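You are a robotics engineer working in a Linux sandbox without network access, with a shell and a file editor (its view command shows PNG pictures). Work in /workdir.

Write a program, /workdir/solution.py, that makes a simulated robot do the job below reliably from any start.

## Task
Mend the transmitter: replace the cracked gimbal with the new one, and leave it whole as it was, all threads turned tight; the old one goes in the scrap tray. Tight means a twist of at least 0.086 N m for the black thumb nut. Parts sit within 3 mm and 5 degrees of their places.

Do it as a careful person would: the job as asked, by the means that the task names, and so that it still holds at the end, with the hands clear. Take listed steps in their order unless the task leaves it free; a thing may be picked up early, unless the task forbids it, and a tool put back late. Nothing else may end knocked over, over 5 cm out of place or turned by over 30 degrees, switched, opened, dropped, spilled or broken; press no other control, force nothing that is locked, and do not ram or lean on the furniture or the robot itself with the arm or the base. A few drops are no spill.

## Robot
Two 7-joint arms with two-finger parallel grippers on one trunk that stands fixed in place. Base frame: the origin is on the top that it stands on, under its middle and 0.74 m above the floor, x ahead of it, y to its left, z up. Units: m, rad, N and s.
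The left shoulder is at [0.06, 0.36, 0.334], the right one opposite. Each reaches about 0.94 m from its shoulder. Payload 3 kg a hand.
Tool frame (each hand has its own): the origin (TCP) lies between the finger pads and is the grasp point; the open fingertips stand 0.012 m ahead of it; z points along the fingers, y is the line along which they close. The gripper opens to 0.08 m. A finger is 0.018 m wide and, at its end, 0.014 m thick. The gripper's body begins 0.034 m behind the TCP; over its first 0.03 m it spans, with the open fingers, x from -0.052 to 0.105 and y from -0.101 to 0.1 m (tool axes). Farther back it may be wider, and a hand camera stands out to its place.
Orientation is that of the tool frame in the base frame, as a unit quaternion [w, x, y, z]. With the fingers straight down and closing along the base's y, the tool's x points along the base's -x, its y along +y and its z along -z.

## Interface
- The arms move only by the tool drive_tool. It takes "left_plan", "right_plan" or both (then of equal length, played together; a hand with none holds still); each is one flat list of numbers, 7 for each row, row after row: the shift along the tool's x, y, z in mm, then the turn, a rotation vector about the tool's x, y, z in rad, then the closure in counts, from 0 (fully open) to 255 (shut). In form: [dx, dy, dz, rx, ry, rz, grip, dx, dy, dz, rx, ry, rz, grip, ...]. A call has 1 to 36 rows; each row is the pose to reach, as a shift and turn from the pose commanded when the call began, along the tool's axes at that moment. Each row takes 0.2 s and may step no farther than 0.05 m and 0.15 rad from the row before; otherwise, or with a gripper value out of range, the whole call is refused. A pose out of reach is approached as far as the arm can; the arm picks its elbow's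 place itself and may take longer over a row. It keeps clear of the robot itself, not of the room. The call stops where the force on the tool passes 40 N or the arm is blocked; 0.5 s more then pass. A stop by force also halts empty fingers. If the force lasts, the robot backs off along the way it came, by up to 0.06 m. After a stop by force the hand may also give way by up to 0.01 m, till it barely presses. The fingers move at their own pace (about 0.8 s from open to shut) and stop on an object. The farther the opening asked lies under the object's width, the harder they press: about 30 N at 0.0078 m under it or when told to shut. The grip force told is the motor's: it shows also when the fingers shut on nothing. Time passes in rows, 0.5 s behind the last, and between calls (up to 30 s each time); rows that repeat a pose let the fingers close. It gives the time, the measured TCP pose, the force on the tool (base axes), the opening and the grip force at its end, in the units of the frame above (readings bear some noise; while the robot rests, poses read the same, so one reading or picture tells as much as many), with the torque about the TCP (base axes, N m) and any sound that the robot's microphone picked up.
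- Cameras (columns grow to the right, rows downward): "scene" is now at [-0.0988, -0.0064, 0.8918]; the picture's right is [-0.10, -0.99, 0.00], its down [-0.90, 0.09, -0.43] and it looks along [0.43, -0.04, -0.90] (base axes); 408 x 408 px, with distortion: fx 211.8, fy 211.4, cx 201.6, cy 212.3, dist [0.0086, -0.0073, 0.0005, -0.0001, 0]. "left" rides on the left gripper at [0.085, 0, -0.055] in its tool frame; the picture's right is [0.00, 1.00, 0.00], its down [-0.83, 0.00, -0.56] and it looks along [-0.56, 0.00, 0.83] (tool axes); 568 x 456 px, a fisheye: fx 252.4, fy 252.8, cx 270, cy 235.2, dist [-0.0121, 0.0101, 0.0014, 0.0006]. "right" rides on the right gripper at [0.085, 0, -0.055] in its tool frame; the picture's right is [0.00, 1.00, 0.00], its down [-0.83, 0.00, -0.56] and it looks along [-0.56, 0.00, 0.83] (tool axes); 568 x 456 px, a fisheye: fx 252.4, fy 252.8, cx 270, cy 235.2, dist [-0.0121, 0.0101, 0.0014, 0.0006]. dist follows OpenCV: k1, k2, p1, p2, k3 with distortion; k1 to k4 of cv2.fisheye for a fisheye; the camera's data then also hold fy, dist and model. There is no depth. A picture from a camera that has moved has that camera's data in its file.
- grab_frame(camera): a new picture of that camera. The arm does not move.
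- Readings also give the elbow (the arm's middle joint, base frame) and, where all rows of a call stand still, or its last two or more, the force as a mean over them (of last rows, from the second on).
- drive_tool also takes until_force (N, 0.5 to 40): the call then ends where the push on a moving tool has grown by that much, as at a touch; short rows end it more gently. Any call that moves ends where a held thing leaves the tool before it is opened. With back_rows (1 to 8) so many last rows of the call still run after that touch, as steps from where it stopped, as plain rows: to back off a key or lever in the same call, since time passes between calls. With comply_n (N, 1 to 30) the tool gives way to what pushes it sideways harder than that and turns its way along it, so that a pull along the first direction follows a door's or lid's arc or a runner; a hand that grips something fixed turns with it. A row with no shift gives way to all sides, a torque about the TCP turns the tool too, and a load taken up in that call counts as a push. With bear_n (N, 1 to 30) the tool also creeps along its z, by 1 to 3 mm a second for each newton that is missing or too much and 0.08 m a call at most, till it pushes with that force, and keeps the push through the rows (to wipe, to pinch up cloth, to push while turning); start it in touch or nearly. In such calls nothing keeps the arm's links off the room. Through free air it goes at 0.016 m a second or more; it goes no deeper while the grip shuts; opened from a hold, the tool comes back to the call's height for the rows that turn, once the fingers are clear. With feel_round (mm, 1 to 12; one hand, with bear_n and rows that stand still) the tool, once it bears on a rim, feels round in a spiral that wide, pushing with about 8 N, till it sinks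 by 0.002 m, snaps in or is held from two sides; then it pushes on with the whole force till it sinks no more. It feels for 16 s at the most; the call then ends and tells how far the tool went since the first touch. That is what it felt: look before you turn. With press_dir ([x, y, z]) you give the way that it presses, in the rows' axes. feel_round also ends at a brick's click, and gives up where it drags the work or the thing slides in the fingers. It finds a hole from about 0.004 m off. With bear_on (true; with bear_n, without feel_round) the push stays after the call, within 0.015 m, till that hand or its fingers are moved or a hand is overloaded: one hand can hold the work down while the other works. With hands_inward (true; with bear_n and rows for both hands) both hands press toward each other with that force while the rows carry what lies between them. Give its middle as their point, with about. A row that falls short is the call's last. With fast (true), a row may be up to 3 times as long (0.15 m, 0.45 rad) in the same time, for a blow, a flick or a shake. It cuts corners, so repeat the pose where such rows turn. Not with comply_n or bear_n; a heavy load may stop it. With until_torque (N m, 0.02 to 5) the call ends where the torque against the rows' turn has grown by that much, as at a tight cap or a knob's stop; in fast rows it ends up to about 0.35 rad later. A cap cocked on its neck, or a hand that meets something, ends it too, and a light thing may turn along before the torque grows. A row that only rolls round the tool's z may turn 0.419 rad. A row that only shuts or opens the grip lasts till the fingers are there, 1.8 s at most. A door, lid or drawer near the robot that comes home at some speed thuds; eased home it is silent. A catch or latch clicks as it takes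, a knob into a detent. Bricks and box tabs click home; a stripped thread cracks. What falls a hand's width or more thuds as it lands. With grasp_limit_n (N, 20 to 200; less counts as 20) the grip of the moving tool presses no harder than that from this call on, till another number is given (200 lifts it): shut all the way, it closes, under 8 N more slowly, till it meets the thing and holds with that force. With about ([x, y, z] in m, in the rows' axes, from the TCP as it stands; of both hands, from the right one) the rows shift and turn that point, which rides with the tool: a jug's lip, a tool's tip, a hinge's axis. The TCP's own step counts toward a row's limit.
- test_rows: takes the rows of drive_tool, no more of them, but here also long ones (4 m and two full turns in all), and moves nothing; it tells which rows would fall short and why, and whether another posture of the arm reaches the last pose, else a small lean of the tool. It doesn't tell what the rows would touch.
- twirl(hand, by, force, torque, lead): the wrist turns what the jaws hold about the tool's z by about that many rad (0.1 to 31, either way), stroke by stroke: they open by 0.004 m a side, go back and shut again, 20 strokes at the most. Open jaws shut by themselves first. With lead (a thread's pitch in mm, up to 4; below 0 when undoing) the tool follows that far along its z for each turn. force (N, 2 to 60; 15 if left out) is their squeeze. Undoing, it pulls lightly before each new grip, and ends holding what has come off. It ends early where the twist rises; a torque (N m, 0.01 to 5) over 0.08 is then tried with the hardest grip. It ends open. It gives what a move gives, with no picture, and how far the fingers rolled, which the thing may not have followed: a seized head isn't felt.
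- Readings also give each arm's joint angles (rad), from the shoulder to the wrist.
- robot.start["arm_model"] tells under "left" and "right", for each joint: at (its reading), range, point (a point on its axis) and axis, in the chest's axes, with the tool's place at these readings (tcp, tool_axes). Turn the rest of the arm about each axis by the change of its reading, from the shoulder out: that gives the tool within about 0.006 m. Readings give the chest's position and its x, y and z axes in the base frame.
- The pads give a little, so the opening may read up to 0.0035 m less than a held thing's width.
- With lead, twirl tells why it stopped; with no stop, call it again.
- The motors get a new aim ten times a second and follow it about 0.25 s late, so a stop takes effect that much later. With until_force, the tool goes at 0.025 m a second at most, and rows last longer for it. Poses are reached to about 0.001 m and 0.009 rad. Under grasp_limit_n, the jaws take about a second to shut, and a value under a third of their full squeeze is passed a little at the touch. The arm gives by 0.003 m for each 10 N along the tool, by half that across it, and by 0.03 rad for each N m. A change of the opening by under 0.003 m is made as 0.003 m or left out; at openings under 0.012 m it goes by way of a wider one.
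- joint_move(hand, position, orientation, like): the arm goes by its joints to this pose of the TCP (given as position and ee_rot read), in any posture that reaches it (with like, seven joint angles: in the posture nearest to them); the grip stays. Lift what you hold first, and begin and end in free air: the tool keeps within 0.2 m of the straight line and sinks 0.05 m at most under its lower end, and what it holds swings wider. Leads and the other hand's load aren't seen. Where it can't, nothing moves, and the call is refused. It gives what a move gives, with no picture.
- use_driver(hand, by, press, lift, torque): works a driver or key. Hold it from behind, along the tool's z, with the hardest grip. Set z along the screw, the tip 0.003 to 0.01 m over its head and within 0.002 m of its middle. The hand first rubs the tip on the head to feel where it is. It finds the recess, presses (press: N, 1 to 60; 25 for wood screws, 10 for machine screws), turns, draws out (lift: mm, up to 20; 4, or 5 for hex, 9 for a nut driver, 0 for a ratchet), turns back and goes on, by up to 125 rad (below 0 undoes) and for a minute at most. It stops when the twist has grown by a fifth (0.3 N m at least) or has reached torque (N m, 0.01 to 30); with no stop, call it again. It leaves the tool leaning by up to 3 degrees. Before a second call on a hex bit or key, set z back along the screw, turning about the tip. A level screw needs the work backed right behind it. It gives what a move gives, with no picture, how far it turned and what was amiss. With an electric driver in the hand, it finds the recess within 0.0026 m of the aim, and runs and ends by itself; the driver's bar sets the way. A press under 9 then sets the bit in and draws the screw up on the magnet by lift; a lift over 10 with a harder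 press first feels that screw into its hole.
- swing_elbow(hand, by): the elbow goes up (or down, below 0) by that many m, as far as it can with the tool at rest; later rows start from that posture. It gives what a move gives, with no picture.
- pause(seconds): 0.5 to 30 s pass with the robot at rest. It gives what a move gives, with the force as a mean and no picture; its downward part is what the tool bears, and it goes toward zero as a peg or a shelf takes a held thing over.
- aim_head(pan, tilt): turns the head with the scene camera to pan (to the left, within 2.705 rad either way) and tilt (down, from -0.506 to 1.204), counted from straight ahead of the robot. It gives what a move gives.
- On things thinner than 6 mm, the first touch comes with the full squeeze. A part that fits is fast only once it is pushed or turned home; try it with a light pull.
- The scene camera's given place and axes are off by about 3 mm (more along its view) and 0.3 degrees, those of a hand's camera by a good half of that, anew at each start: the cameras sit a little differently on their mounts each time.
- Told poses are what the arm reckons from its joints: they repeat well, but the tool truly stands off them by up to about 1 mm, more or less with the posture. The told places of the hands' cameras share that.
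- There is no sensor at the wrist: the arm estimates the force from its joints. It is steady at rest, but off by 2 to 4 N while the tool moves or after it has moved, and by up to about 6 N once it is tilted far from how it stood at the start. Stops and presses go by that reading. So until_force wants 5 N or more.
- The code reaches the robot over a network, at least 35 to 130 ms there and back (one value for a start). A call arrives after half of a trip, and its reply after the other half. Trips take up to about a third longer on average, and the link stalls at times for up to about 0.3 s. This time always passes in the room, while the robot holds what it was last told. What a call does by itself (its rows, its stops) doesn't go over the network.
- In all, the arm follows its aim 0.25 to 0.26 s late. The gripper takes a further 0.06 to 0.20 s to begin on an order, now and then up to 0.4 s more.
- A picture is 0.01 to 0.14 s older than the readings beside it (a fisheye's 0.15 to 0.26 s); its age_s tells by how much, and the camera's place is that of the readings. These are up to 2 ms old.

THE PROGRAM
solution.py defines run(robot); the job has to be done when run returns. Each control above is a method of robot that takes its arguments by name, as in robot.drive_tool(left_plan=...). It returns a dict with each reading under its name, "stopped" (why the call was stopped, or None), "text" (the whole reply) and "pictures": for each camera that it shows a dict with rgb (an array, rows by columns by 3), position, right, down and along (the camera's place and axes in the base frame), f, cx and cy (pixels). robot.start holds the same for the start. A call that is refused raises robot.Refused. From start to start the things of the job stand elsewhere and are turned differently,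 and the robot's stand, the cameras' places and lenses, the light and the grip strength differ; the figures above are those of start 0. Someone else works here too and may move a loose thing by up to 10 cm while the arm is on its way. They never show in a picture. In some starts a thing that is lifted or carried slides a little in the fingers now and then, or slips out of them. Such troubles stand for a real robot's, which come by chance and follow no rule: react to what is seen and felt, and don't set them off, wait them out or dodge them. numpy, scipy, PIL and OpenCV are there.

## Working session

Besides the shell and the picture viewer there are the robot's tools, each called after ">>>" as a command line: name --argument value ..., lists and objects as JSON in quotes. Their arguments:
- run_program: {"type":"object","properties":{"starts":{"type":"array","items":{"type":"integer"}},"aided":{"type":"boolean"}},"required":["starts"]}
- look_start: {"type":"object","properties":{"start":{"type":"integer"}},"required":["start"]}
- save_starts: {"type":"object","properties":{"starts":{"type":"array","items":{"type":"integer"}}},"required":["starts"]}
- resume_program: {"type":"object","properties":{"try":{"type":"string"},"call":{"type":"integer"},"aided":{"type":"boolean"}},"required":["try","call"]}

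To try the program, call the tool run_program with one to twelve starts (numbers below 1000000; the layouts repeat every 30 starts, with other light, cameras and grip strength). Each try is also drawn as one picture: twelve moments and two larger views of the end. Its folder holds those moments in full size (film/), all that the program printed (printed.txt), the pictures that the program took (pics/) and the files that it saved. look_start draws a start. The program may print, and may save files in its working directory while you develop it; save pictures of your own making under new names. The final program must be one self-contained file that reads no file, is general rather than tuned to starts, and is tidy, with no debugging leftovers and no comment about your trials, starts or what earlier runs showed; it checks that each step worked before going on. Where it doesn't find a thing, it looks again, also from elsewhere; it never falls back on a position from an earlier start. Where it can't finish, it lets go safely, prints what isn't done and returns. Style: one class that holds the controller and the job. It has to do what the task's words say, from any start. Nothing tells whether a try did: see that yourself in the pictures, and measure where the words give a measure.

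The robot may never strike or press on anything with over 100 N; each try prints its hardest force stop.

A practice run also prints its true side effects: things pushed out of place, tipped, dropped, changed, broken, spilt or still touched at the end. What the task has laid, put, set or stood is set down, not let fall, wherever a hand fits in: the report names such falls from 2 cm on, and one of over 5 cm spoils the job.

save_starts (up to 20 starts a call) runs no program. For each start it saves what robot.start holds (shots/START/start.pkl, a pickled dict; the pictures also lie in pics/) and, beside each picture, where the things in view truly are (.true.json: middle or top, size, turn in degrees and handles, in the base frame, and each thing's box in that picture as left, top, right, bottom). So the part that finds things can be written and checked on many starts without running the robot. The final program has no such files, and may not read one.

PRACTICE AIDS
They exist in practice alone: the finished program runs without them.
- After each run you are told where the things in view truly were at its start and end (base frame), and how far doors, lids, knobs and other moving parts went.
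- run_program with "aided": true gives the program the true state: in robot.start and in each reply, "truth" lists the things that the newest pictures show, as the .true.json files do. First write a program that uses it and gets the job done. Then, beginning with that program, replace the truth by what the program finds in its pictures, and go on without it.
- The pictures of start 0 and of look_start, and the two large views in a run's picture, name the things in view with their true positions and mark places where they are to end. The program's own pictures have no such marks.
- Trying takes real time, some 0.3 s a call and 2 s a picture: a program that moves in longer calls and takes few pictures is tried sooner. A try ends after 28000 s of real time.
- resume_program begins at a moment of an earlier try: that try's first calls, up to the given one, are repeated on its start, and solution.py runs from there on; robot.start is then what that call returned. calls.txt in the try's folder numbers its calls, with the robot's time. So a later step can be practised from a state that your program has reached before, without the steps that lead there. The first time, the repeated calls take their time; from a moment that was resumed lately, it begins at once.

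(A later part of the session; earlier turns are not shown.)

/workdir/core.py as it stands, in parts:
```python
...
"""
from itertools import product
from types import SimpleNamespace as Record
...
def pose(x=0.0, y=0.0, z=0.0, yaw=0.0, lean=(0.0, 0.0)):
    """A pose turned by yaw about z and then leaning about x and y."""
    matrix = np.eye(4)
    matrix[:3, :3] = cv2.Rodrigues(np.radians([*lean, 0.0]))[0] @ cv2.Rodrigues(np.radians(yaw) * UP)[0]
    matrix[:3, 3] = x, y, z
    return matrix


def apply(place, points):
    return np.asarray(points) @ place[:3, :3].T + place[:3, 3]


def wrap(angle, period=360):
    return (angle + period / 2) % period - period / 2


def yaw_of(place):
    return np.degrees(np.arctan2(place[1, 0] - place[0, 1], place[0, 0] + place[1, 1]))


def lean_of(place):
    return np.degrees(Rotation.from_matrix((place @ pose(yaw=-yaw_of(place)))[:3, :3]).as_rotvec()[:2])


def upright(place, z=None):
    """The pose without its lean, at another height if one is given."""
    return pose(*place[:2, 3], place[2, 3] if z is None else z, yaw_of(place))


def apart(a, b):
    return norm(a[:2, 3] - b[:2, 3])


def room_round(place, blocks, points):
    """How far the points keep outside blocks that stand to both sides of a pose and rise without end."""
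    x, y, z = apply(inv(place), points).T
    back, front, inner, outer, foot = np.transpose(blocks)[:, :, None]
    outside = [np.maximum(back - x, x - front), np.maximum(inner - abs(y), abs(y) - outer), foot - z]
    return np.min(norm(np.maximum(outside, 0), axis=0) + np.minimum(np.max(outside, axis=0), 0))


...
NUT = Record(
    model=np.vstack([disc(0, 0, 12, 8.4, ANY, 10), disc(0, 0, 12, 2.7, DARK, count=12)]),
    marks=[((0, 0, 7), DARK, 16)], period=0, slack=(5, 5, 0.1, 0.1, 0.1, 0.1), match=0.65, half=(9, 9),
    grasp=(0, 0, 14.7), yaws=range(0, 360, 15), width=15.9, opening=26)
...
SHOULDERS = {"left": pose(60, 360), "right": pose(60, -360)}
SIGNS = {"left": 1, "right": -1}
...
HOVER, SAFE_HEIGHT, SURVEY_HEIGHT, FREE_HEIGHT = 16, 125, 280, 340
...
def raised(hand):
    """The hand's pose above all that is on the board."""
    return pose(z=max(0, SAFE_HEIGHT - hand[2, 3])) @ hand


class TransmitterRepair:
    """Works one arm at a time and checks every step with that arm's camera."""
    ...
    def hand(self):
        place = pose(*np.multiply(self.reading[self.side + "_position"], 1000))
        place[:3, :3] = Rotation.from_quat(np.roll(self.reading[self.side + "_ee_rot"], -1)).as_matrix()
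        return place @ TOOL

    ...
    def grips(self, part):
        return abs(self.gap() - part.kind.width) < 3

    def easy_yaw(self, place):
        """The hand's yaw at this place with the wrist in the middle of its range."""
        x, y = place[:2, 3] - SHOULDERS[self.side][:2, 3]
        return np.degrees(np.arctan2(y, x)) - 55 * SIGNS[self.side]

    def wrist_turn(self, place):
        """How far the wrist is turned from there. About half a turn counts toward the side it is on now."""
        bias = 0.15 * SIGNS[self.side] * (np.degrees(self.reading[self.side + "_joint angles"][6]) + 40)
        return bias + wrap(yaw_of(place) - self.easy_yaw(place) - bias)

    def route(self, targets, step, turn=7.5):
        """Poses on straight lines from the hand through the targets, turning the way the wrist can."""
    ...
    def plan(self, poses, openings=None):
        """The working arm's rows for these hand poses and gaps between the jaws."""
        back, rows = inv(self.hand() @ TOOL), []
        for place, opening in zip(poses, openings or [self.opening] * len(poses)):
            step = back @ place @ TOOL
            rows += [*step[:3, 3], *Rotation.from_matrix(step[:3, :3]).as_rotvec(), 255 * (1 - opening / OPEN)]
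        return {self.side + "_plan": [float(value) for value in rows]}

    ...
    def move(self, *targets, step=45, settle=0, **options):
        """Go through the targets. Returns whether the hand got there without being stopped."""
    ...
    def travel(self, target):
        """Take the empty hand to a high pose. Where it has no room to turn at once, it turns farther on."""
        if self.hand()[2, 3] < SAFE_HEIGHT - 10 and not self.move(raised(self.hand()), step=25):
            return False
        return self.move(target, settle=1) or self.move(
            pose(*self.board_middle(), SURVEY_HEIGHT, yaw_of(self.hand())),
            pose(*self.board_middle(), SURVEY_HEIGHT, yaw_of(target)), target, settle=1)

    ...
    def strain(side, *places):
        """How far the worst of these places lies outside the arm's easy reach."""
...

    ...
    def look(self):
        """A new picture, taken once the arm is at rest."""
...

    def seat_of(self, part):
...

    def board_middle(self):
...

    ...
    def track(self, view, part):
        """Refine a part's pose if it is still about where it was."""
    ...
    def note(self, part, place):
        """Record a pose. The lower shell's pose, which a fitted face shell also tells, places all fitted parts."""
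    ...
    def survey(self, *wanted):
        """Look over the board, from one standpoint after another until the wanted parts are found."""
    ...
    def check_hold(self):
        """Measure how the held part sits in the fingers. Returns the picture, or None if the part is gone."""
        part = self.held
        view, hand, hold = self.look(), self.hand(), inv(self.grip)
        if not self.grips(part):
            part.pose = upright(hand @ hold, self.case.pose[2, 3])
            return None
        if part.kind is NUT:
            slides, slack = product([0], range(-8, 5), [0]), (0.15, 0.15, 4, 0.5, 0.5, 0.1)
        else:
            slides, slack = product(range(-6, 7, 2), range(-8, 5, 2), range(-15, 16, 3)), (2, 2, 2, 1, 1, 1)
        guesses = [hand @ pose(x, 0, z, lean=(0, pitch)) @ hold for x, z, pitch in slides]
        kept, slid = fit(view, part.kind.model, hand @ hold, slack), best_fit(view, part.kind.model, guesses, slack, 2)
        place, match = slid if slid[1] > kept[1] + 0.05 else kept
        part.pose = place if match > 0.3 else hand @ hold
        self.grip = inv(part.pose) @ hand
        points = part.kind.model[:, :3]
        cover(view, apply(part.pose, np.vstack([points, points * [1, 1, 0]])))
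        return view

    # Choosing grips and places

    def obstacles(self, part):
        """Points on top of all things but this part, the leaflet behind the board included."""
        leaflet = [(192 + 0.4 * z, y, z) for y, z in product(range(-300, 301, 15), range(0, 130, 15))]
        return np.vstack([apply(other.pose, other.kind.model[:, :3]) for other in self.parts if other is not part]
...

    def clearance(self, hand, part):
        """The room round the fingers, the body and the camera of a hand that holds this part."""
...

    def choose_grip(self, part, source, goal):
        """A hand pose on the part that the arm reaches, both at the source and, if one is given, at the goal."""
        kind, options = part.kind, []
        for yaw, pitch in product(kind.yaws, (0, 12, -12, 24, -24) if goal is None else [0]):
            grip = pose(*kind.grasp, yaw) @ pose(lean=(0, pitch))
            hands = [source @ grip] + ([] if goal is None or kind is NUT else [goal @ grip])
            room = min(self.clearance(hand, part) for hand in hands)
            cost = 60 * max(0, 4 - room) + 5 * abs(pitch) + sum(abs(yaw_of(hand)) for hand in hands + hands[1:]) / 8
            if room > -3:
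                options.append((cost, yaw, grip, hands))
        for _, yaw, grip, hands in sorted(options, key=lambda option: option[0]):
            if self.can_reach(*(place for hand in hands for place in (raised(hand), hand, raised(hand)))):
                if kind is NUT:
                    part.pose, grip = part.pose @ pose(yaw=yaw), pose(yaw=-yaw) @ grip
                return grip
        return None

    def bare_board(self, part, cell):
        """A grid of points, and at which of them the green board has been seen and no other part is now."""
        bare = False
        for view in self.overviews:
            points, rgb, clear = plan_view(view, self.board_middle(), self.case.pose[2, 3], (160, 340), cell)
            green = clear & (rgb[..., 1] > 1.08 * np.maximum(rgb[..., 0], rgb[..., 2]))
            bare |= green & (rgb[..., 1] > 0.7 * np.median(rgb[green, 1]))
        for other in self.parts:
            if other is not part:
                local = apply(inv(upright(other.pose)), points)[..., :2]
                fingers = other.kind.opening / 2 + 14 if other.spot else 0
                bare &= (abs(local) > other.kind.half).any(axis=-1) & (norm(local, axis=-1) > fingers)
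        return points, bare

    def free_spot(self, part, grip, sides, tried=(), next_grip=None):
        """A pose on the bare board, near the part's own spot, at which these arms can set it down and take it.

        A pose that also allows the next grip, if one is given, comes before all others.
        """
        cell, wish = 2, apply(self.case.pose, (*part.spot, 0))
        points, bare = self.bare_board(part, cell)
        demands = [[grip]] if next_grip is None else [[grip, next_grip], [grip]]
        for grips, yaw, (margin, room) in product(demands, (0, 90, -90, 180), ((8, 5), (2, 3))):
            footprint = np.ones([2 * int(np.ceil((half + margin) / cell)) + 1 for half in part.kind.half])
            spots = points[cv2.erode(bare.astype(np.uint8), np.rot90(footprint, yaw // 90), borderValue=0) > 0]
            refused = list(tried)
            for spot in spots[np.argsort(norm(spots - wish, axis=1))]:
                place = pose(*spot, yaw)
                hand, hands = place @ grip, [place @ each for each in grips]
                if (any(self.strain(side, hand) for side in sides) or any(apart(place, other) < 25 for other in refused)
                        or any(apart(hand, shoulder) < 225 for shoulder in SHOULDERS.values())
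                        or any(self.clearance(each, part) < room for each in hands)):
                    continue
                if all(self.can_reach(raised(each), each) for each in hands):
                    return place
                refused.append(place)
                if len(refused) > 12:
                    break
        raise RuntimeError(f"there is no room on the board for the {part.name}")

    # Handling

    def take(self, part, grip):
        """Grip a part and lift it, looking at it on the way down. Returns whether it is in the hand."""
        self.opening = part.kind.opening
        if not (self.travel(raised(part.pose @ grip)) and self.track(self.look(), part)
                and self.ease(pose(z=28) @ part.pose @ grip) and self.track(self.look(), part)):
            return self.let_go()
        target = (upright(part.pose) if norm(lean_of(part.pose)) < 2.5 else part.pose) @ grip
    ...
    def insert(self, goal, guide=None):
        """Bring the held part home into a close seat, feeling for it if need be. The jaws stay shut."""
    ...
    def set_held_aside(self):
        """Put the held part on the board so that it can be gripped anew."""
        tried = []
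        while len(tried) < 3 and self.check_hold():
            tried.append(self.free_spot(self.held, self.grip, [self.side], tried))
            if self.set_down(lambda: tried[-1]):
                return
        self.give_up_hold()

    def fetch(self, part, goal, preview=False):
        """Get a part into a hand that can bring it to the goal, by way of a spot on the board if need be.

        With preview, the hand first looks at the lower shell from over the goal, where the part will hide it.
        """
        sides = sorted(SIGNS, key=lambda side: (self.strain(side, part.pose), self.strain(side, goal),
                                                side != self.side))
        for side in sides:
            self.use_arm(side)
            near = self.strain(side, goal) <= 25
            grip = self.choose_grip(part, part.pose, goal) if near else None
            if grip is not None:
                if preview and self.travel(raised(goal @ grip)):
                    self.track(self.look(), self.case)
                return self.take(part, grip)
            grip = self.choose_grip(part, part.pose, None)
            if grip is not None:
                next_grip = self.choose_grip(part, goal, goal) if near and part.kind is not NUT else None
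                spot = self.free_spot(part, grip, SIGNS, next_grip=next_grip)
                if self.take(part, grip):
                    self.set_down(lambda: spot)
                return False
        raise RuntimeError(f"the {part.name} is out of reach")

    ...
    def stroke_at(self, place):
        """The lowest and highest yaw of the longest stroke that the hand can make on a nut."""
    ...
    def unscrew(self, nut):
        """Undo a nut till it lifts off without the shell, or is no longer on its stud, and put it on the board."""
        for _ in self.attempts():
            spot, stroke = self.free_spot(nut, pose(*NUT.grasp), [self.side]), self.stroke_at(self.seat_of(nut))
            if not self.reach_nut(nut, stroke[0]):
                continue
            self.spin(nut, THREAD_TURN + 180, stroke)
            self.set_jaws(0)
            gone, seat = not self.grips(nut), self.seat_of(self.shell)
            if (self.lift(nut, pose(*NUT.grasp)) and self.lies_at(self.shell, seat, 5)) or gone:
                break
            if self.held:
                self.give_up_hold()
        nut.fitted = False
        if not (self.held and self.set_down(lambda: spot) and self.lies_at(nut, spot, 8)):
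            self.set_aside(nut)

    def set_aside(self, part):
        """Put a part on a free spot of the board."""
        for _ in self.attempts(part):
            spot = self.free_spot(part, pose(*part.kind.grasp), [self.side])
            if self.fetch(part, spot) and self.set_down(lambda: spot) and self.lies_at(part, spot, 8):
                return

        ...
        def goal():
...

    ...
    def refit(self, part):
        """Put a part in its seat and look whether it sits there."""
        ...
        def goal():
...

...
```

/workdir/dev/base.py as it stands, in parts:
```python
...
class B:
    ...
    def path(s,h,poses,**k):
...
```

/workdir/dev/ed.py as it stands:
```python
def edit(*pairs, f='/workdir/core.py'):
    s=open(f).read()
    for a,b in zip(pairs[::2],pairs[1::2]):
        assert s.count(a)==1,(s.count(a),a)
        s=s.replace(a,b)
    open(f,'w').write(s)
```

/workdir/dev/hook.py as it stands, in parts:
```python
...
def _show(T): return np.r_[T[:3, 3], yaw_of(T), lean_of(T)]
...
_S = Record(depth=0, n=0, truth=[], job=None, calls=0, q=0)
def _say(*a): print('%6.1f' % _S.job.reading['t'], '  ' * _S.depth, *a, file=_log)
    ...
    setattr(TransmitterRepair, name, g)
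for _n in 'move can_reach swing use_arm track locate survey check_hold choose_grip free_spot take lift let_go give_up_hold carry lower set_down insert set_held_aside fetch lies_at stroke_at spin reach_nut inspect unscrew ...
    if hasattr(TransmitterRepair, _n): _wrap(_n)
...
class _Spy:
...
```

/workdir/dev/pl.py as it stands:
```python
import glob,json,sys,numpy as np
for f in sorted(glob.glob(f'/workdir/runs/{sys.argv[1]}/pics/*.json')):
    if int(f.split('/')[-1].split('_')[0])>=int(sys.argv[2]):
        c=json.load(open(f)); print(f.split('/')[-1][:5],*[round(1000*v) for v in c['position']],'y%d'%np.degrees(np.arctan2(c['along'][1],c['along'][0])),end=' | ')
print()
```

View /workdir/dev/o.png

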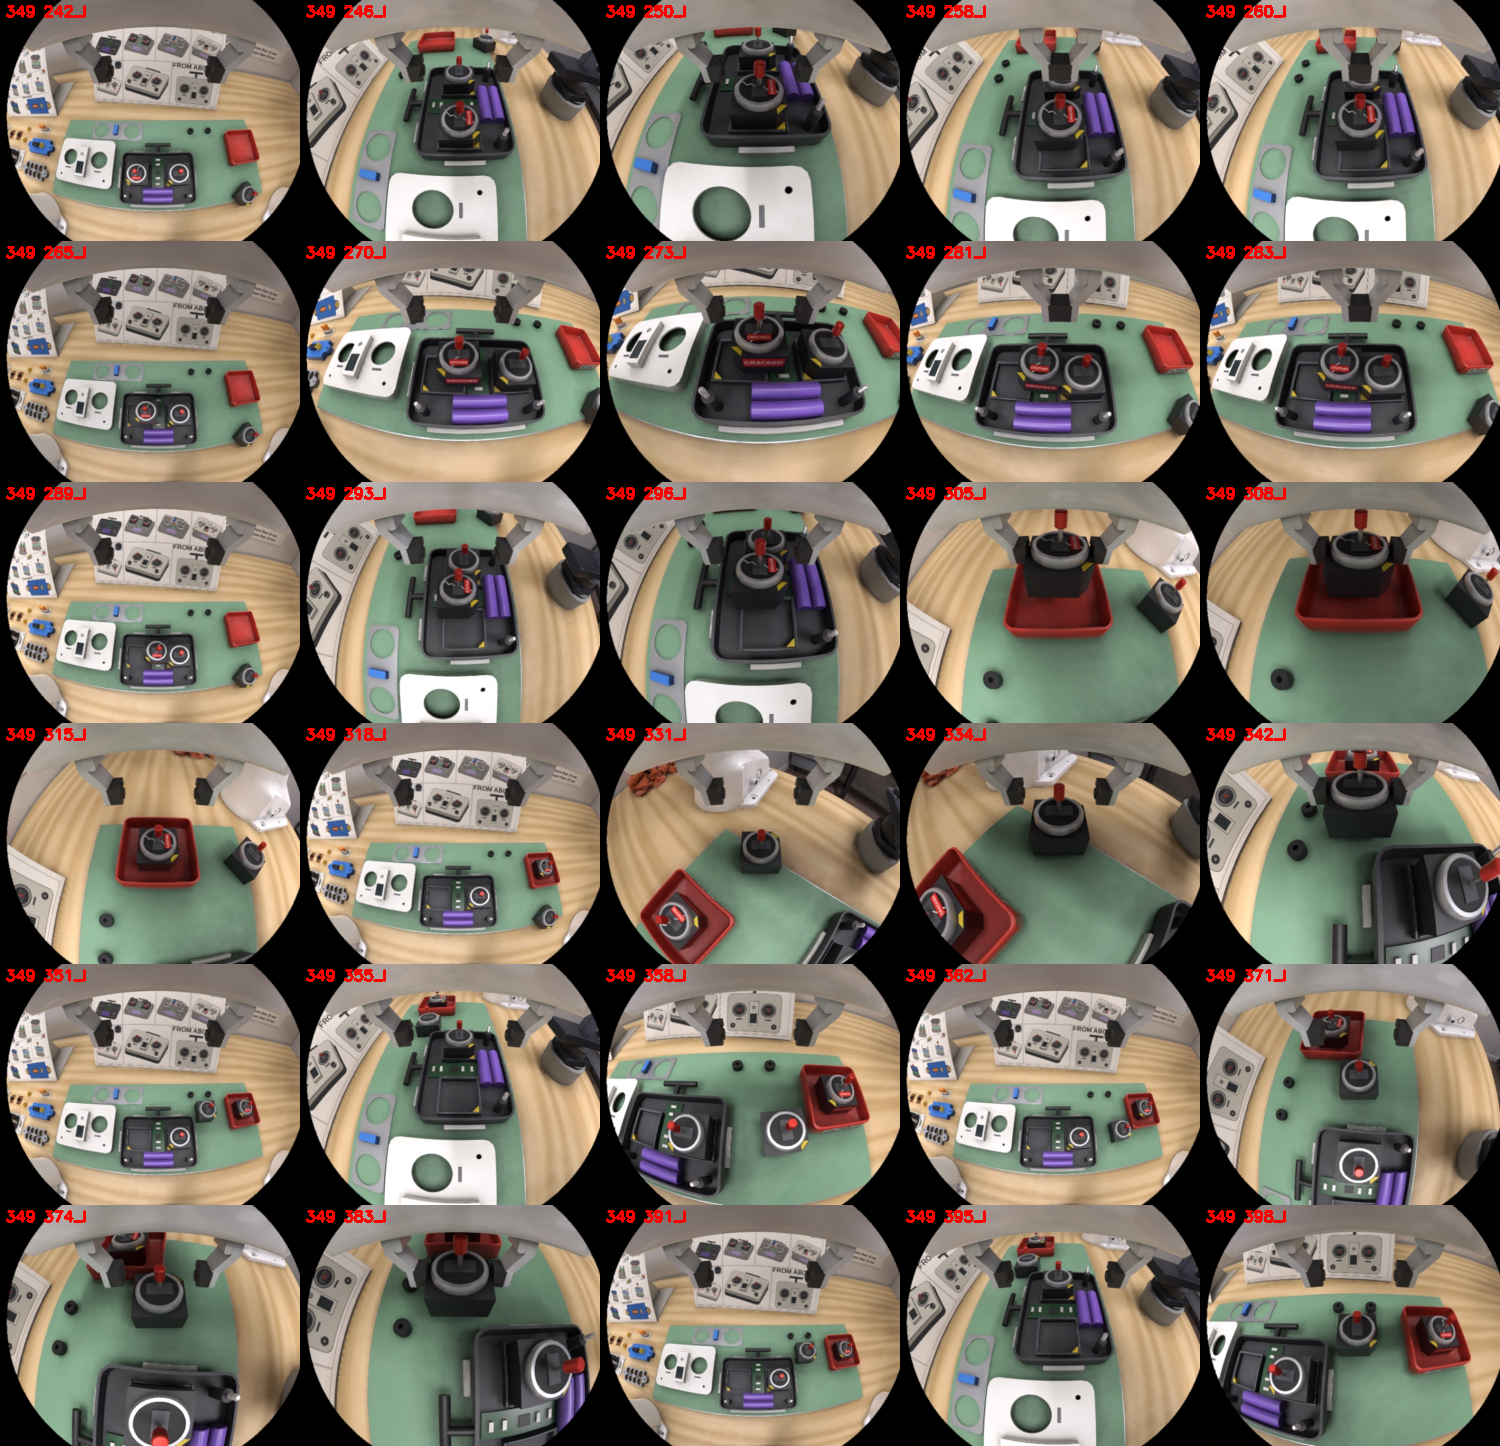

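```bash
cd /workdir/dev && cat > e27.py <<'EOF'
from ed import edit
s=open('../core.py').read()
def between(a,b): return s[s.index(a):s.index(b)]
edit(between('    def choose_grip','    def bare_board'),'''    def usable_grips(self, part, source, goal=None):
        """Hand poses on the part, best first, that the arm reaches at the source and at the goal, if there is one."""
        if goal is not None and self.strain(self.side, goal) > 25:
            return
        kind, options = part.kind, []
        for yaw, pitch in product(kind.yaws, (0, 12, -12, 24, -24) if goal is None else [0]):
            grip = pose(*kind.grasp, yaw) @ pose(lean=(0, pitch))
            hands = [source @ grip] + ([] if goal is None or kind is NUT else [goal @ grip])
            room = min(self.clearance(hand, part) for hand in hands)
            cost = 60 * max(0, 4 - room) + 5 * abs(pitch) + sum(abs(yaw_of(hand)) for hand in hands + hands[1:]) / 8
            if room > -3:
                options.append((cost, yaw, grip, hands))
        for _, yaw, grip, hands in sorted(options, key=lambda option: option[0]):
            if self.can_reach(*(place for hand in hands for place in (raised(hand), hand, raised(hand)))):
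                if kind is NUT:
                    part.pose, grip = source @ pose(yaw=yaw), pose(yaw=-yaw) @ grip
                yield grip

''',
'''        A pose that also allows the next grip, if one is given, comes before all others.
''','''        A pose that also allows the next grip, if one is given, comes before all others. None means no room.
''',
'''        raise RuntimeError(f"there is no room on the board for the {part.name}")
''','''        return None

    def spot_aside(self, part):
        spot = self.free_spot(part, pose(*part.kind.grasp), [self.side])
        if spot is None:
            raise RuntimeError(f"there is no room on the board for the {part.name}")
        return spot

    def stopover(self, part, goal):
        """A grip for the working arm and a spot from which this arm or the other can take the part to its goal."""
        nearer = min(SIGNS, key=lambda side: (self.strain(side, goal), side != self.side))
        next_grip = None if part.kind is NUT else next(self.usable_grips(part, goal, goal), None)
        for sides in (SIGNS, [nearer]):
            for grip in self.usable_grips(part, part.pose):
                spot = self.free_spot(part, grip, sides, next_grip=next_grip)
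                if spot is not None:
                    return grip, spot
        return None, None
''',
'''            if self.set_down(lambda: tried[-1]):
                return
''','''            if tried[-1] is None:
                break
            if self.set_down(lambda: tried[-1]):
                return
''',
between('            near = self.strain(side, goal) <= 25','                if self.take(part, grip):\n                    self.set_down'),
'''            grip = next(self.usable_grips(part, part.pose, goal), None)
            if grip is not None:
                if preview and self.travel(raised(goal @ grip)):
                    self.track(self.look(), self.case)
                return self.take(part, grip)
            grip, spot = self.stopover(part, goal)
            if grip is not None:
''',
'spot, stroke = self.free_spot(nut, pose(*NUT.grasp), [self.side]), ','spot, stroke = self.spot_aside(nut), ',
'''            spot = self.free_spot(part, pose(*part.kind.grasp), [self.side])
            if self.fetch''','''            spot = self.spot_aside(part)
            if self.fetch''')
EOF
python e27.py; cd ..; awk 'length>120' core.py; grep -n choose_grip core.py; sed -i 's/choose_grip free_spot/stopover free_spot/' dev/hook.py
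cat > dev/dry.py <<'EOF'

# ---- planner dry run: real test_rows, mock world ----
class _Other(Exception): pass
_memo = {}
class _Mock(TransmitterRepair):
    def __init__(s, real, c):
        super().__init__(real.robot); s.real = real; s.trace = []; s.new.seat = s.old.seat
        s.note(s.case, pose(*c, 10)); s.tray.pose = s.case.pose @ pose(66, -240); s.new.pose = s.case.pose @ pose(-50, -200)
    def can_reach(s, *T):
        k = (s.side, np.round(np.array(T), 1).tobytes())
        if k not in _memo:
            if s.side != s.real.side: raise _Other
            _memo[k] = s.real.can_reach(*T)
        return _memo[k]
    def use_arm(s, side): s.side = side
    def take(s, p, g): s.held = p; s.trace.append('%s%d/%d' % (s.side[0], round(yaw_of(p.pose @ g)), round(norm(lean_of(g))))); return True
    def set_down(s, goal): s.held.pose = goal(); s.trace.append('>%d,%d,%d' % (*goal()[:2, 3], round(yaw_of(goal()))))
    def bare_board(s, part, cell):
        axes = [c + np.arange(-r, r + 1, cell) for c, r in zip(s.board_middle(), (160, 340))]
        points = np.stack(np.broadcast_arrays(axes[0][:, None], axes[1], 10), axis=-1)
        bare = (abs(points[..., :2] - s.board_middle()) < (123, 298)).all(axis=-1) & (abs(points[..., :2] - s.case.pose[:2, 3]) > (78, 99)).any(axis=-1)
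        bare &= (abs(points[..., :2] - s.case.pose[:2, 3]) > (97, 36)).any(axis=-1)
        for other in s.parts:
            if other is not part:
                local = apply(inv(upright(other.pose)), points)[..., :2]
                bare &= (abs(local) > other.kind.half).any(axis=-1) & (norm(local, axis=-1) > (other.kind.opening / 2 + 14 if other.spot else 0))
        return points, bare
_spots = {}
def _scene(real, c, stage, seed):
    j = _Mock(real, c); order = [*j.nuts, j.shell, j.clamp]
    for p in order:
        if (c, p.name) not in _spots: _spots[c, p.name] = j.spot_aside(p)
        p.pose, p.fitted = _spots[c, p.name], False
    j.old.fitted = False; j.old.pose = j.tray.pose @ pose(z=4)
    for p in (j.new, j.clamp, j.shell, *j.nuts)[:stage]: p.fitted = True; p.pose = j.seat_of(p)
    p = (j.new, j.clamp, j.shell, *j.nuts)[stage]; rng = np.random.default_rng(seed); hx, hy = p.kind.half; things = j.obstacles(p)
    for _ in range(3000):
        a, r = rng.uniform(0, 2 * np.pi), rng.uniform(45, 100)
        T = pose(r * np.cos(a), r * np.sin(a)) @ p.pose @ pose(yaw=rng.uniform(-180, 180) if p is j.new else rng.uniform(-6, 6))
        if ((abs(T[:2, 3] - j.board_middle()) < (135 - hx, 310 - hy)).all() and room_round(T, [(-hx, hx, -hy, hy, -1)], things) > 6
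                and (abs(T[:2, 3] - j.case.pose[:2, 3]) > (63 + hx, 92 + hy)).any() and (abs(T[:2, 3] - j.tray.pose[:2, 3]) > 50).any()): break
    else: return 'skip', ''
    p.pose = T; res = 'LOOP'
    try:
        for n in range(5):
            if j.fetch(p, j.seat_of(p)):
                res = 'ok%d' % n
                if p.kind is NUT: st = j.stroke_at(j.seat_of(p)); res += '' if st[1] - st[0] > 170 and j.side == 'right' else j.side[0] + '%d' % round(st[1] - st[0])
                break
    except RuntimeError as e: res = 'FAIL'; j.trace.append(str(e)[-14:])
    return res, '%s at %d,%d,%d: %s' % (p.name[:8], *T[:2, 3], yaw_of(T), ' '.join(j.trace))
def dry(real, cases, stages, n):
    global _log
    keep, _log = _log, open('/dev/null', 'w')
    todo = [(c, st, k) for c in cases for st in stages for k in range(n)]; out = {}
    for rnd in range(9):
        for key in todo:
            if key not in out:
                try: out[key] = _scene(real, key[0], key[1], (*np.abs(key[0]), key[1], key[2]))
                except _Other: pass
        if len(out) == len(todo): break
        real.use_arm('left' if real.side == 'right' else 'right')
    _log = keep
    with open('dry.txt', 'w') as f:
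        for key in todo: print(key[0], *out.get(key, ('undone', '')), file=f)
    from collections import Counter
    print(Counter(v[0] for v in out.values()), len(todo), len(_memo))
EOF
cat > dev/res358.py <<'EOF'

def run(robot):
    j = _S.job = TransmitterRepair(_Spy(robot))
    try:
        j.side = 'right'; j.new.seat = j.old.seat; z = 10.4; j.new.fitted = True
        for p, T in ((j.shell, pose(295, 375, z)), (j.nuts[0], pose(400, 36, z)), (j.nuts[1], pose(400, 90, z)), (j.old, pose(336, -60, z + 4)), (j.tray, pose(336, -60, z))):
            p.fitted = False; p.pose = T
        j.note(j.case, pose(270, 180, z))
        j.bare_board = lambda part, cell: _Mock.bare_board(j, part, cell)
        j.survey(j.case, j.shell)
        dry(j, [(220, 30), (220, 130), (270, -20), (270, 30), (270, 80), (270, 130), (270, 180)], range(5), 12)
        j.use_arm('right')
        j.refit(j.shell)
    except Exception: _say(_tb.format_exc()); print(_tb.format_exc()[-600:])
    print('t', _S.job.reading['t'], 'pics', _S.n, 'calls', _S.calls)
EOF
cat core.py dev/hook.py dev/dry.py dev/res358.py > solution.py
mkdir -p /tmp/w && cd /tmp/w && python - <<'EOF'
import sys,time; sys.path.insert(0,'/workdir')
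import solution as S
from solution import *
class R(TransmitterRepair):
    def can_reach(s,*T): return all(260<apart(t,SHOULDERS[s.side])<800 and abs(wrap(yaw_of(t)-s.easy_yaw(t)))<150 for t in T)
    def use_arm(s,side): s.side=side
r=R(Record(start={'t':0})); S._S.job=r; t=time.time()
dry(r,[(270,180),(220,30)],range(5),3); print(time.time()-t); print(''.join(l for l in open('dry.txt') if 'ok0 ' not in l))
EOF
```

```text
Counter({'ok0': 27, 'ok1': 3}) 30 54
4.051434278488159
(270, 180) ok1 right th at 410,-20,-4: r-5/12 >399,34,0 r0/0
(270, 180) ok1 left thu at 412,167,4: r5/12 >397,90,0 r0/0
(220, 30) ok1 right th at 387,-82,-2: r13/24 >349,166,0 r0/0
```

>>> resume_program --try "026_start358" --call 316

```text
start 358: the program ran to its end; ended at 855 s after 1302 calls; force stops 0; side effects: none; picture: runs/027_start358/film.png
truly, at the start (base frame, m): new gimbal middle [0.224, -0.034, 0.042], turned -127.0 degrees; right gimbal middle [0.278, 0.134, 0.048], turned -90.0 degrees; gimbal clamp middle [0.278, 0.18, 0.053], turned -90.0 degrees; white face shell middle [0.27, 0.18, 0.05], turned -90.0 degrees; black thumb nut middle [0.226, 0.246, 0.058], turned -90.0 degrees; black thumb nut middle [0.226, 0.114, 0.058], turned -90.0 degrees; cracked gimbal middle [0.278, 0.226, 0.048], turned -90.0 degrees; scrap tray top [0.336, -0.06, 0.014], turned 90.0 degrees; transmitter leaflet middle [0.584, 0.072, 0.133], turned -94.0 degrees; blue pack lid middle [0.327, 0.585, 0.017], turned -90.0 degrees; orange fuse middle [0.397, 0.595, 0.02], turned -90.0 degrees; grey cell spacer middle [0.24, 0.585, 0.01], turned -90.0 degrees; scrap tray middle [0.336, -0.06, 0.024], turned -90.0 degrees; transmitter lower shell middle [0.284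, 0.18, 0.036], turned -90.0 degrees; green repair board middle [0.315, 0.18, 0.01], turned -90.0 degrees; gold thumb nut middle [0.342, 0.708, 0.006], turned -90.0 degrees
truly, at the end (base frame, m): new gimbal middle [0.278, 0.226, 0.048], turned -90.0 degrees; right gimbal middle [0.278, 0.134, 0.048], turned -90.0 degrees; gimbal clamp middle [0.278, 0.181, 0.053], turned -90.0 degrees; white face shell middle [0.27, 0.179, 0.05], turned -90.0 degrees; black thumb nut middle [0.4, 0.09, 0.016], turned 24.0 degrees; black thumb nut middle [0.4, 0.036, 0.016], turned 112.0 degrees; cracked gimbal middle [0.336, -0.06, 0.046], turned -90.0 degrees; scrap tray top [0.336, -0.06, 0.014], turned 90.0 degrees; transmitter lower shell middle [0.284, 0.18, 0.036], turned -90.0 degrees; green repair board middle [0.315, 0.18, 0.01], turned -90.0 degrees; scrap tray middle [0.336, -0.06, 0.024], turned -90.0 degrees; transmitter leaflet middle [0.584, 0.072, 0.133], turned -94.0 degrees; orange fuse middle [0.397, 0.595, 0.02], turned -90.0 degrees; blue pack lid middle [0.327, 0.585, 0.017], turned -90.0 degrees; battery pack leaflet middle [0.553, 0.77, 0.133], turned -90.0 degrees; gold thumb nut middle [0.392, 0.708, 0.006], turned -90.0 degrees
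Counter({'ok0': 300, 'ok1': 40, 'FAIL': 22, 'ok0r90': 19, 'skip': 12, 'LOOP': 11, 'ok0r135': 11, 'ok1r90': 4, 'ok1r135': 1}) 420 1375
t 854.5 pics 17 calls 1302
```

```bash
cd /workdir; grep -v " ok0 \| ok1 " runs/027_start358/dry.txt | cut -c1-150 | head -50; grep "^ *[0-9.]* \{1,9\}[<>] " runs/027_start358/log.txt | grep -v "locate\|survey\|> let_go\|< let_go" | cut -c1-150 | head -40
```

```text
(220, 30) LOOP new gimb at 241,-108,-163: r107/12 >353,30,90 r0/0 >353,30,90 r0/0 >353,30,90 r0/0 >353,30,90 r0/0 >353,30,90
(220, 30) FAIL right th at 383,-36,-4: s out of reach
(220, 30) FAIL right th at 385,-53,3: s out of reach
(220, 30) ok0r135 left thu at 282,-81,-5: r114/0
(220, 30) ok0r135 left thu at 293,-75,0: r91/0
(220, 30) ok0r135 left thu at 354,-152,-5: r-6/0
(220, 30) ok0r135 left thu at 286,-96,5: r5/0
(220, 30) ok0r135 left thu at 265,-114,0: r59/0
(220, 30) ok0r135 left thu at 285,-71,0: r119/0
(220, 30) ok1r135 left thu at 384,-133,2: r3/12 >359,-106,0 r0/0
(220, 30) ok0r135 left thu at 305,-111,0: r30/0
(220, 30) ok0r135 left thu at 378,-110,-4: r-4/0
(220, 30) ok0r135 left thu at 294,-58,5: r125/0
(220, 30) ok0r135 left thu at 336,24,1: r46/0
(220, 30) ok0r135 left thu at 360,-147,0: r0/0
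(220, 130) skip 
(220, 130) skip 
(220, 130) skip 
(220, 130) skip 
(220, 130) skip 
(220, 130) skip 
(220, 130) skip 
(220, 130) skip 
(220, 130) skip 
(220, 130) skip 
(220, 130) skip 
(220, 130) skip 
(220, 130) LOOP face she at 228,317,-3: r177/0 >283,322,-90 r90/0 >283,322,-90 r90/0 >283,322,-90 r90/0 >283,322,-90 r90/0 >283,322,-90
(220, 130) FAIL face she at 210,313,3: s out of reach
(220, 130) FAIL face she at 194,313,-1: s out of reach
(220, 130) LOOP face she at 204,335,-1: r178/24 >285,326,-90 r90/0 >283,322,-90 r90/0 >283,322,-90 r90/0 >283,322,-90 r90/0 >283,322,-90
(220, 130) FAIL face she at 234,353,0: s out of reach
(220, 130) FAIL face she at 210,314,0: s out of reach
(220, 130) FAIL face she at 232,347,4: s out of reach
(220, 130) FAIL face she at 230,339,5: s out of reach
(220, 130) LOOP face she at 227,323,-2: r178/0 >283,322,-90 r90/0 >283,322,-90 r90/0 >283,322,-90 r90/0 >283,322,-90 r90/0 >283,322,-90
(220, 130) LOOP face she at 225,336,-5: r175/0 >283,322,-90 r90/0 >283,322,-90 r90/0 >283,322,-90 r90/0 >283,322,-90 r90/0 >283,322,-90
(220, 130) FAIL right th at 380,-67,-5: s out of reach
(220, 130) FAIL right th at 386,55,0: s out of reach
(220, 130) ok0r90 left thu at 346,105,-1: r29/0
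(220, 130) ok0r90 left thu at 311,-6,-3: r26/0
(220, 130) ok0r90 left thu at 364,134,-5: r-5/0
(220, 130) ok0r90 left thu at 341,-16,1: r1/0
(220, 130) ok0r90 left thu at 258,2,0: r105/0
(220, 130) ok0r90 left thu at 323,-26,5: r110/0
(220, 130) ok0r90 left thu at 294,18,0: r1/0
(220, 130) ok0r90 left thu at 333,96,2: r138/0
(220, 130) ok0r90 left thu at 281,-32,-5: r55/0
(220, 130) ok0r90 left thu at 350,84,-4: r11/0
(220, 130) ok0r90 left thu at 370,0,-1: r-1/0
 739.9  > use_arm right
 739.9  < use_arm None
 739.9  > refit face shell
 758.4    > fetch face shell [268.5 179.7  34.4   0.1   0.    0. ]
 758.4      > use_arm left
 763.4        > swing [ 430. -540.  370.    0.    0.    0.] 35
 764.5        < swing None
 764.5        > swing [400. 250. 370.   0.   0.   0.] 25
 766.4        < swing None
 769.0      < use_arm None
 769.0      > stopover face shell [268.5 179.7  34.4   0.1   0.    0. ]
 769.0        > free_spot face shell [-8.   0.  32.5  0.   0.   0. ] {'left': 1, 'right': -1}
 769.0        < free_spot None
 769.0        > free_spot face shell [-8.   0.  32.5  0.   0.  12. ] {'left': 1, 'right': -1}
 769.0        < free_spot None
 769.0        > free_spot face shell [-8.   0.  32.5  0.   0.  24. ] {'left': 1, 'right': -1}
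 769.0        < free_spot None
 769.0        > free_spot face shell [-8.   0.  32.5  0.   0.   0. ] (right)
 769.0        < free_spot [328.7 367.6  10.   90.    0.    0. ]
 769.0      < stopover ([-8.   0.  32.5  0.   0.   0. ] [328.7 367.6  10.   90.    0.    0. ])
 769.0      > take face shell [-8.   0.  32.5  0.   0.   0. ]
 784.8        > lift face shell [-8.   0.  32.5  0.   0.   0. ]
 786.1        < lift True
 786.1      < take True
 786.1      > set_down fn
 786.1        > lower fn None
 795.4        < lower True
 798.3      < set_down True
 798.3    < fetch False
 802.8    > fetch face shell [269.6 179.7  34.2  -0.    0.    0. ]
 802.8      > use_arm right
 807.2        > swing [430. 540. 370.   0.   0.   0.] 35
 810.2        < swing None
 810.2        > swing [ 400. -250.  370.    0.    0.    0.] 25
 811.9        < swing None
 815.8      < use_arm None
 818.5      > take face shell [-8.   0.  32.5  0.   0.   0. ]
 832.0        > lift face shell [-8.   0.  32.5  0.   0.   0. ]
 833.4        < lift True
 833.4      < take True
```

```bash
cd /workdir; cp core.py dev/core_027.py; grep "FAIL\|LOOP" runs/027_start358/dry.txt | grep -v "(220, 130) .... face" | sed 's/s out of reach/oor/' | cut -c1-100; cd dev; python pl.py 026_start343 0 | tr '|' '\n' | sed -n 19,31p | tr '\n' '|'
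```

```text
(220, 30) LOOP new gimb at 241,-108,-163: r107/12 >353,30,90 r0/0 >353,30,90 r0/0 >353,30,90 r0/0 >3
(220, 30) FAIL right th at 383,-36,-4: oor
(220, 30) FAIL right th at 385,-53,3: oor
(220, 130) FAIL right th at 380,-67,-5: oor
(220, 130) FAIL right th at 386,55,0: oor
(220, 130) FAIL left thu at 385,98,-2: oor
(270, -20) FAIL right th at 436,-215,0: oor
(270, 30) LOOP new gimb at 219,-94,164: r75/0 >403,30,90 r0/0 >403,30,90 r0/0 >403,30,90 r0/0 >403,3
(270, 30) LOOP new gimb at 212,-91,160: r70/0 >403,30,90 r0/0 >403,30,90 r0/0 >403,30,90 r0/0 >403,3
(270, 30) FAIL right th at 438,-34,-2: oor
(270, 30) FAIL right th at 435,-191,-2: oor
(270, 30) FAIL right th at 421,-169,4: oor
(270, 80) LOOP face she at 244,288,-5: r175/0 >343,252,-90 r90/0 >343,252,-90 r90/0 >343,252,-90 r90
(270, 80) FAIL right th at 436,1,-5: oor
(270, 80) FAIL right th at 436,25,0: oor
(270, 130) LOOP face she at 246,337,-3: r177/0 >351,326,180 r0/0 >351,326,180 r0/0 >351,326,180 r0/0
(270, 130) FAIL right th at 434,-71,2: oor
(270, 130) FAIL right th at 436,-46,-2: oor
(270, 130) FAIL right th at 433,33,-2: oor
(270, 180) FAIL face she at 244,400,3: oor
(270, 180) LOOP face she at 246,394,-4: r175/0 >291,366,-90 r90/0 >291,366,-90 r90/0 >291,366,-90 r9
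(270, 180) LOOP face she at 245,371,-4: r175/0 >291,366,-90 r90/0 >291,366,-90 r90/0 >291,366,-90 r9
(270, 180) FAIL right th at 432,115,-4: oor
 177_r 179 131 335 y0 | 182_r 124 129 180 y0 | 186_r 126 130 150 y0 | 194_r 198 326 137 y0 | 198_r 198 327 116 y0 | 205_r 197 327 181 y0 | 208_r 179 131 335 y0 | 214_r 139 130 180 y0 | 217_r 140 130 147 y0 | 226_r 264 160 115 y0 | 229_r 264 160 99 y0 | 236_r 263 162 180 y0 | 239_r 177 129 334 y0 |
```

```bash
cd /workdir/dev && cat > e28.py <<'EOF'
from ed import edit
s=open('../core.py').read()
def between(a,b): return s[s.index(a):s.index(b)]
edit(between('    def free_spot','    # Handling'),'''    def free_spot(self, part, grips, sides, tried=()):
        """A pose on the bare board, near the part's own spot, that is handy for these arms and allows these grips."""
        cell, wish = 2, apply(self.case.pose, (*part.spot, 0))
        points, bare = self.bare_board(part, cell)
        for yaw, (margin, room) in product((0, 90, -90, 180), ((8, 5), (2, 3))):
            footprint = np.ones([2 * int(np.ceil((half + margin) / cell)) + 1 for half in part.kind.half])
            spots = points[cv2.erode(bare.astype(np.uint8), np.rot90(footprint, yaw // 90), borderValue=0) > 0]
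            refused = list(tried)
            for spot in spots[np.argsort(norm(spots - wish, axis=1))]:
                place = pose(*spot, yaw)
                hands = [place @ grip for grip in grips]
                if (any(self.strain(side, hands[0]) for side in sides)
                        or any(apart(hands[0], shoulder) < 225 for shoulder in SHOULDERS.values())
                        or any(apart(place, other) < 25 for other in refused)
                        or any(self.clearance(hand, part) < room for hand in hands)):
                    continue
                if all(self.can_reach(raised(hand), hand) for hand in hands):
                    return place
                refused.append(place)
                if len(refused) > 12:
                    break
        return None

    def spot_aside(self, part):
        spot = self.free_spot(part, [pose(*part.kind.grasp)], [self.side])
        if spot is None:
            raise RuntimeError(f"there is no room on the board for the {part.name}")
        return spot

    def stopover(self, part, goal):
        """A grip and a spot on the board where this arm can grip the part anew or, failing that, the other may try."""
        nearer = min(SIGNS, key=lambda side: (self.strain(side, goal), side != self.side))
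        anew = [pose(*NUT.grasp)] if part.kind is NUT else list(islice(self.usable_grips(part, goal, goal), 1))
        for further_grips, sides in product((anew, []), (SIGNS, [nearer])):
            for grip in self.usable_grips(part, part.pose):
                spot = self.free_spot(part, [grip, *further_grips], sides)
                if spot is not None:
                    of_use = further_grips or apart(spot, part.pose) > 15 or abs(yaw_of(inv(spot) @ part.pose)) > 15
                    return (grip, spot) if of_use else (None, None)
        return None, None

''','self.free_spot(self.held, self.grip, [self.side], tried)','self.free_spot(self.held, [self.grip], [self.side], tried)',
'from itertools import product','from itertools import islice, product')
EOF
python e28.py; cd ..; awk 'length>120' core.py
sed -i 's/(135 - hx, 310 - hy)/(127 - 0.87 * hx, 302 - 0.9 * hy) - 3 * np.array([p.kind is NUT] * 2)/' dev/dry.py
sed -i 's/range(5), 12)/(0, 1, 2, 3), 24)/; s/        j.refit(j.shell)/        j.refit(j.shell); j.screw_on(j.nuts[0])/' dev/res358.py
cat core.py dev/hook.py dev/dry.py dev/res358.py > solution.py; cd /tmp/w && python - <<'EOF'
import sys,time; sys.path.insert(0,'/workdir')
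import solution as S
from solution import *
class R(TransmitterRepair):
    def can_reach(s,*T): return all(260<apart(t,SHOULDERS[s.side])<800 and abs(wrap(yaw_of(t)-s.easy_yaw(t)))<150 for t in T)
    def use_arm(s,side): s.side=side
r=R(Record(start={'t':0})); S._S.job=r; t=time.time()
dry(r,[(270,180),(220,30)],range(5),4); print(time.time()-t)
EOF
```

```text
Counter({'ok0': 38, 'ok1': 2}) 40 67
0.6801052093505859
```

>>> resume_program --try "026_start358" --call 316

```text
start 358: the program ran to its end; ended at 1327 s after 2481 calls; force stops 0; side effects: none; picture: runs/028_start358/film.png
truly, at the start (base frame, m): new gimbal middle [0.224, -0.034, 0.042], turned -127.0 degrees; right gimbal middle [0.278, 0.134, 0.048], turned -90.0 degrees; gimbal clamp middle [0.278, 0.18, 0.053], turned -90.0 degrees; white face shell middle [0.27, 0.18, 0.05], turned -90.0 degrees; black thumb nut middle [0.226, 0.246, 0.058], turned -90.0 degrees; black thumb nut middle [0.226, 0.114, 0.058], turned -90.0 degrees; cracked gimbal middle [0.278, 0.226, 0.048], turned -90.0 degrees; scrap tray top [0.336, -0.06, 0.014], turned 90.0 degrees; transmitter leaflet middle [0.584, 0.072, 0.133], turned -94.0 degrees; blue pack lid middle [0.327, 0.585, 0.017], turned -90.0 degrees; orange fuse middle [0.397, 0.595, 0.02], turned -90.0 degrees; grey cell spacer middle [0.24, 0.585, 0.01], turned -90.0 degrees; scrap tray middle [0.336, -0.06, 0.024], turned -90.0 degrees; transmitter lower shell middle [0.284, 0.18, 0.036], turned -90.0 degrees; green repair board middle [0.315, 0.18, 0.01], turned -90.0 degrees; gold thumb nut middle [0.342, 0.708, 0.006], turned -90.0 degrees
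truly, at the end (base frame, m): new gimbal middle [0.277, 0.225, 0.048], turned -90.0 degrees; right gimbal middle [0.277, 0.133, 0.048], turned -90.0 degrees; gimbal clamp middle [0.277, 0.18, 0.053], turned -90.0 degrees; white face shell middle [0.269, 0.178, 0.05], turned -90.0 degrees; black thumb nut middle [0.4, 0.09, 0.016], turned 24.0 degrees; black thumb nut middle [0.225, 0.113, 0.058], turned 84.0 degrees; cracked gimbal middle [0.336, -0.06, 0.046], turned -90.0 degrees; scrap tray top [0.336, -0.06, 0.014], turned 90.0 degrees; transmitter lower shell middle [0.283, 0.179, 0.036], turned -90.0 degrees; green repair board middle [0.315, 0.18, 0.01], turned -90.0 degrees; scrap tray middle [0.336, -0.06, 0.024], turned -90.0 degrees; orange fuse middle [0.397, 0.595, 0.02], turned -90.0 degrees; transmitter leaflet middle [0.584, 0.072, 0.133], turned -94.0 degrees; blue pack lid middle [0.327, 0.585, 0.017], turned -90.0 degrees; battery pack leaflet middle [0.553, 0.77, 0.133], turned -90.0 degrees; gold thumb nut middle [0.392, 0.708, 0.006], turned -90.0 degrees
Counter({'ok0': 528, 'ok1': 90, 'FAIL': 29, 'skip': 24, 'ok0l180': 1}) 672 2702
t 1326.6 pics 23 calls 2481
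```

```bash
cd /workdir; grep "FAIL\|LOOP\|ok[2-9]\|undone\|ok.l" runs/028_start358/dry.txt | sed 's/s out of reach/oor/' | cut -c1-110
```

```text
(220, 30) FAIL right th at 376,-201,5: oor
(220, 130) FAIL face she at 228,317,-3: r177/0 >283,322,-90 oor
(220, 130) FAIL face she at 210,313,3: oor
(220, 130) FAIL face she at 194,313,-1: r178/24 >285,326,-90 oor
(220, 130) FAIL face she at 204,335,-1: r178/24 >285,326,-90 oor
(220, 130) FAIL face she at 234,353,0: oor
(220, 130) FAIL face she at 210,314,0: oor
(220, 130) FAIL face she at 232,347,4: oor
(220, 130) FAIL face she at 230,339,5: oor
(220, 130) FAIL face she at 227,323,-2: r178/0 >283,322,-90 oor
(220, 130) FAIL face she at 225,336,-5: r175/0 >283,322,-90 oor
(220, 130) FAIL face she at 209,335,-1: r179/12 >283,322,-90 oor
(220, 130) FAIL face she at 228,351,0: oor
(220, 130) FAIL face she at 232,336,-1: r178/0 >283,322,-90 oor
(220, 130) FAIL face she at 213,328,-1: r179/12 >283,322,-90 oor
(220, 130) FAIL face she at 232,314,0: r179/0 >283,322,-90 oor
(220, 130) FAIL face she at 235,327,-5: r175/0 >283,322,-90 oor
(220, 130) FAIL face she at 237,327,3: oor
(220, 130) FAIL face she at 208,340,-3: r177/24 >285,326,-90 oor
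(220, 130) FAIL face she at 204,310,0: r179/24 >285,326,-90 oor
(220, 130) FAIL right th at 380,-67,-5: oor
(220, 130) FAIL right th at 349,69,1: oor
(270, -20) ok0l180 right th at 305,-187,-1: l-62/0
(270, -20) FAIL right th at 425,-222,-1: oor
(270, 30) FAIL right th at 421,-169,4: oor
(270, 30) FAIL right th at 417,-194,-5: oor
(270, 80) FAIL right th at 423,-110,5: oor
(270, 130) FAIL right th at 420,-103,5: oor
(270, 180) FAIL face she at 244,400,3: oor
(270, 180) FAIL right th at 401,113,0: oor
```

```bash
cd /workdir && cp core.py dev/core_028.py && cat > dev/res358b.py <<'EOF'

def run(robot):
    j = _S.job = TransmitterRepair(_Spy(robot))
    j.side = 'right'; j.note(j.case, pose(220, 130, 10))
    j.move(raised(j.hand()), pose(265, 130, SURVEY_HEIGHT))
    def can(*T):
        if any(abs(j.wrist_turn(p)) > 150 for p in T): print('wrist', _show(T[-1])[[0, 1, 3]]); return False
        t = robot.test_rows(**j.plan(j.route(T, 200, 60)))['text']; ok = 'fall short' not in t
        print(int(ok), *[_show(p)[[0, 1, 3, 5]].round().astype(int) for p in T[1::3]], '' if ok else t[t.index('fall short') - 20:][:110].replace('\n', ' ')); return ok
    j.can_reach = can
    try: print(_scene(j, (220, 130), 2, (220, 130, 2, 1)))
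    except _Other: print('other')
    try: print(_scene(j, (220, 130), 2, (220, 130, 2, 0)))
    except _Other: print('other')
EOF
cat core.py dev/hook.py dev/dry.py dev/res358b.py > solution.py; grep "(220, 130)" runs/028_start358/dry.txt | grep face | head -3 | cut -c1-100
```

```text
(220, 130) FAIL face she at 228,317,-3: r177/0 >283,322,-90 s out of reach
(220, 130) FAIL face she at 210,313,3: s out of reach
(220, 130) ok0 face she at 336,339,-1: r-1/0
```

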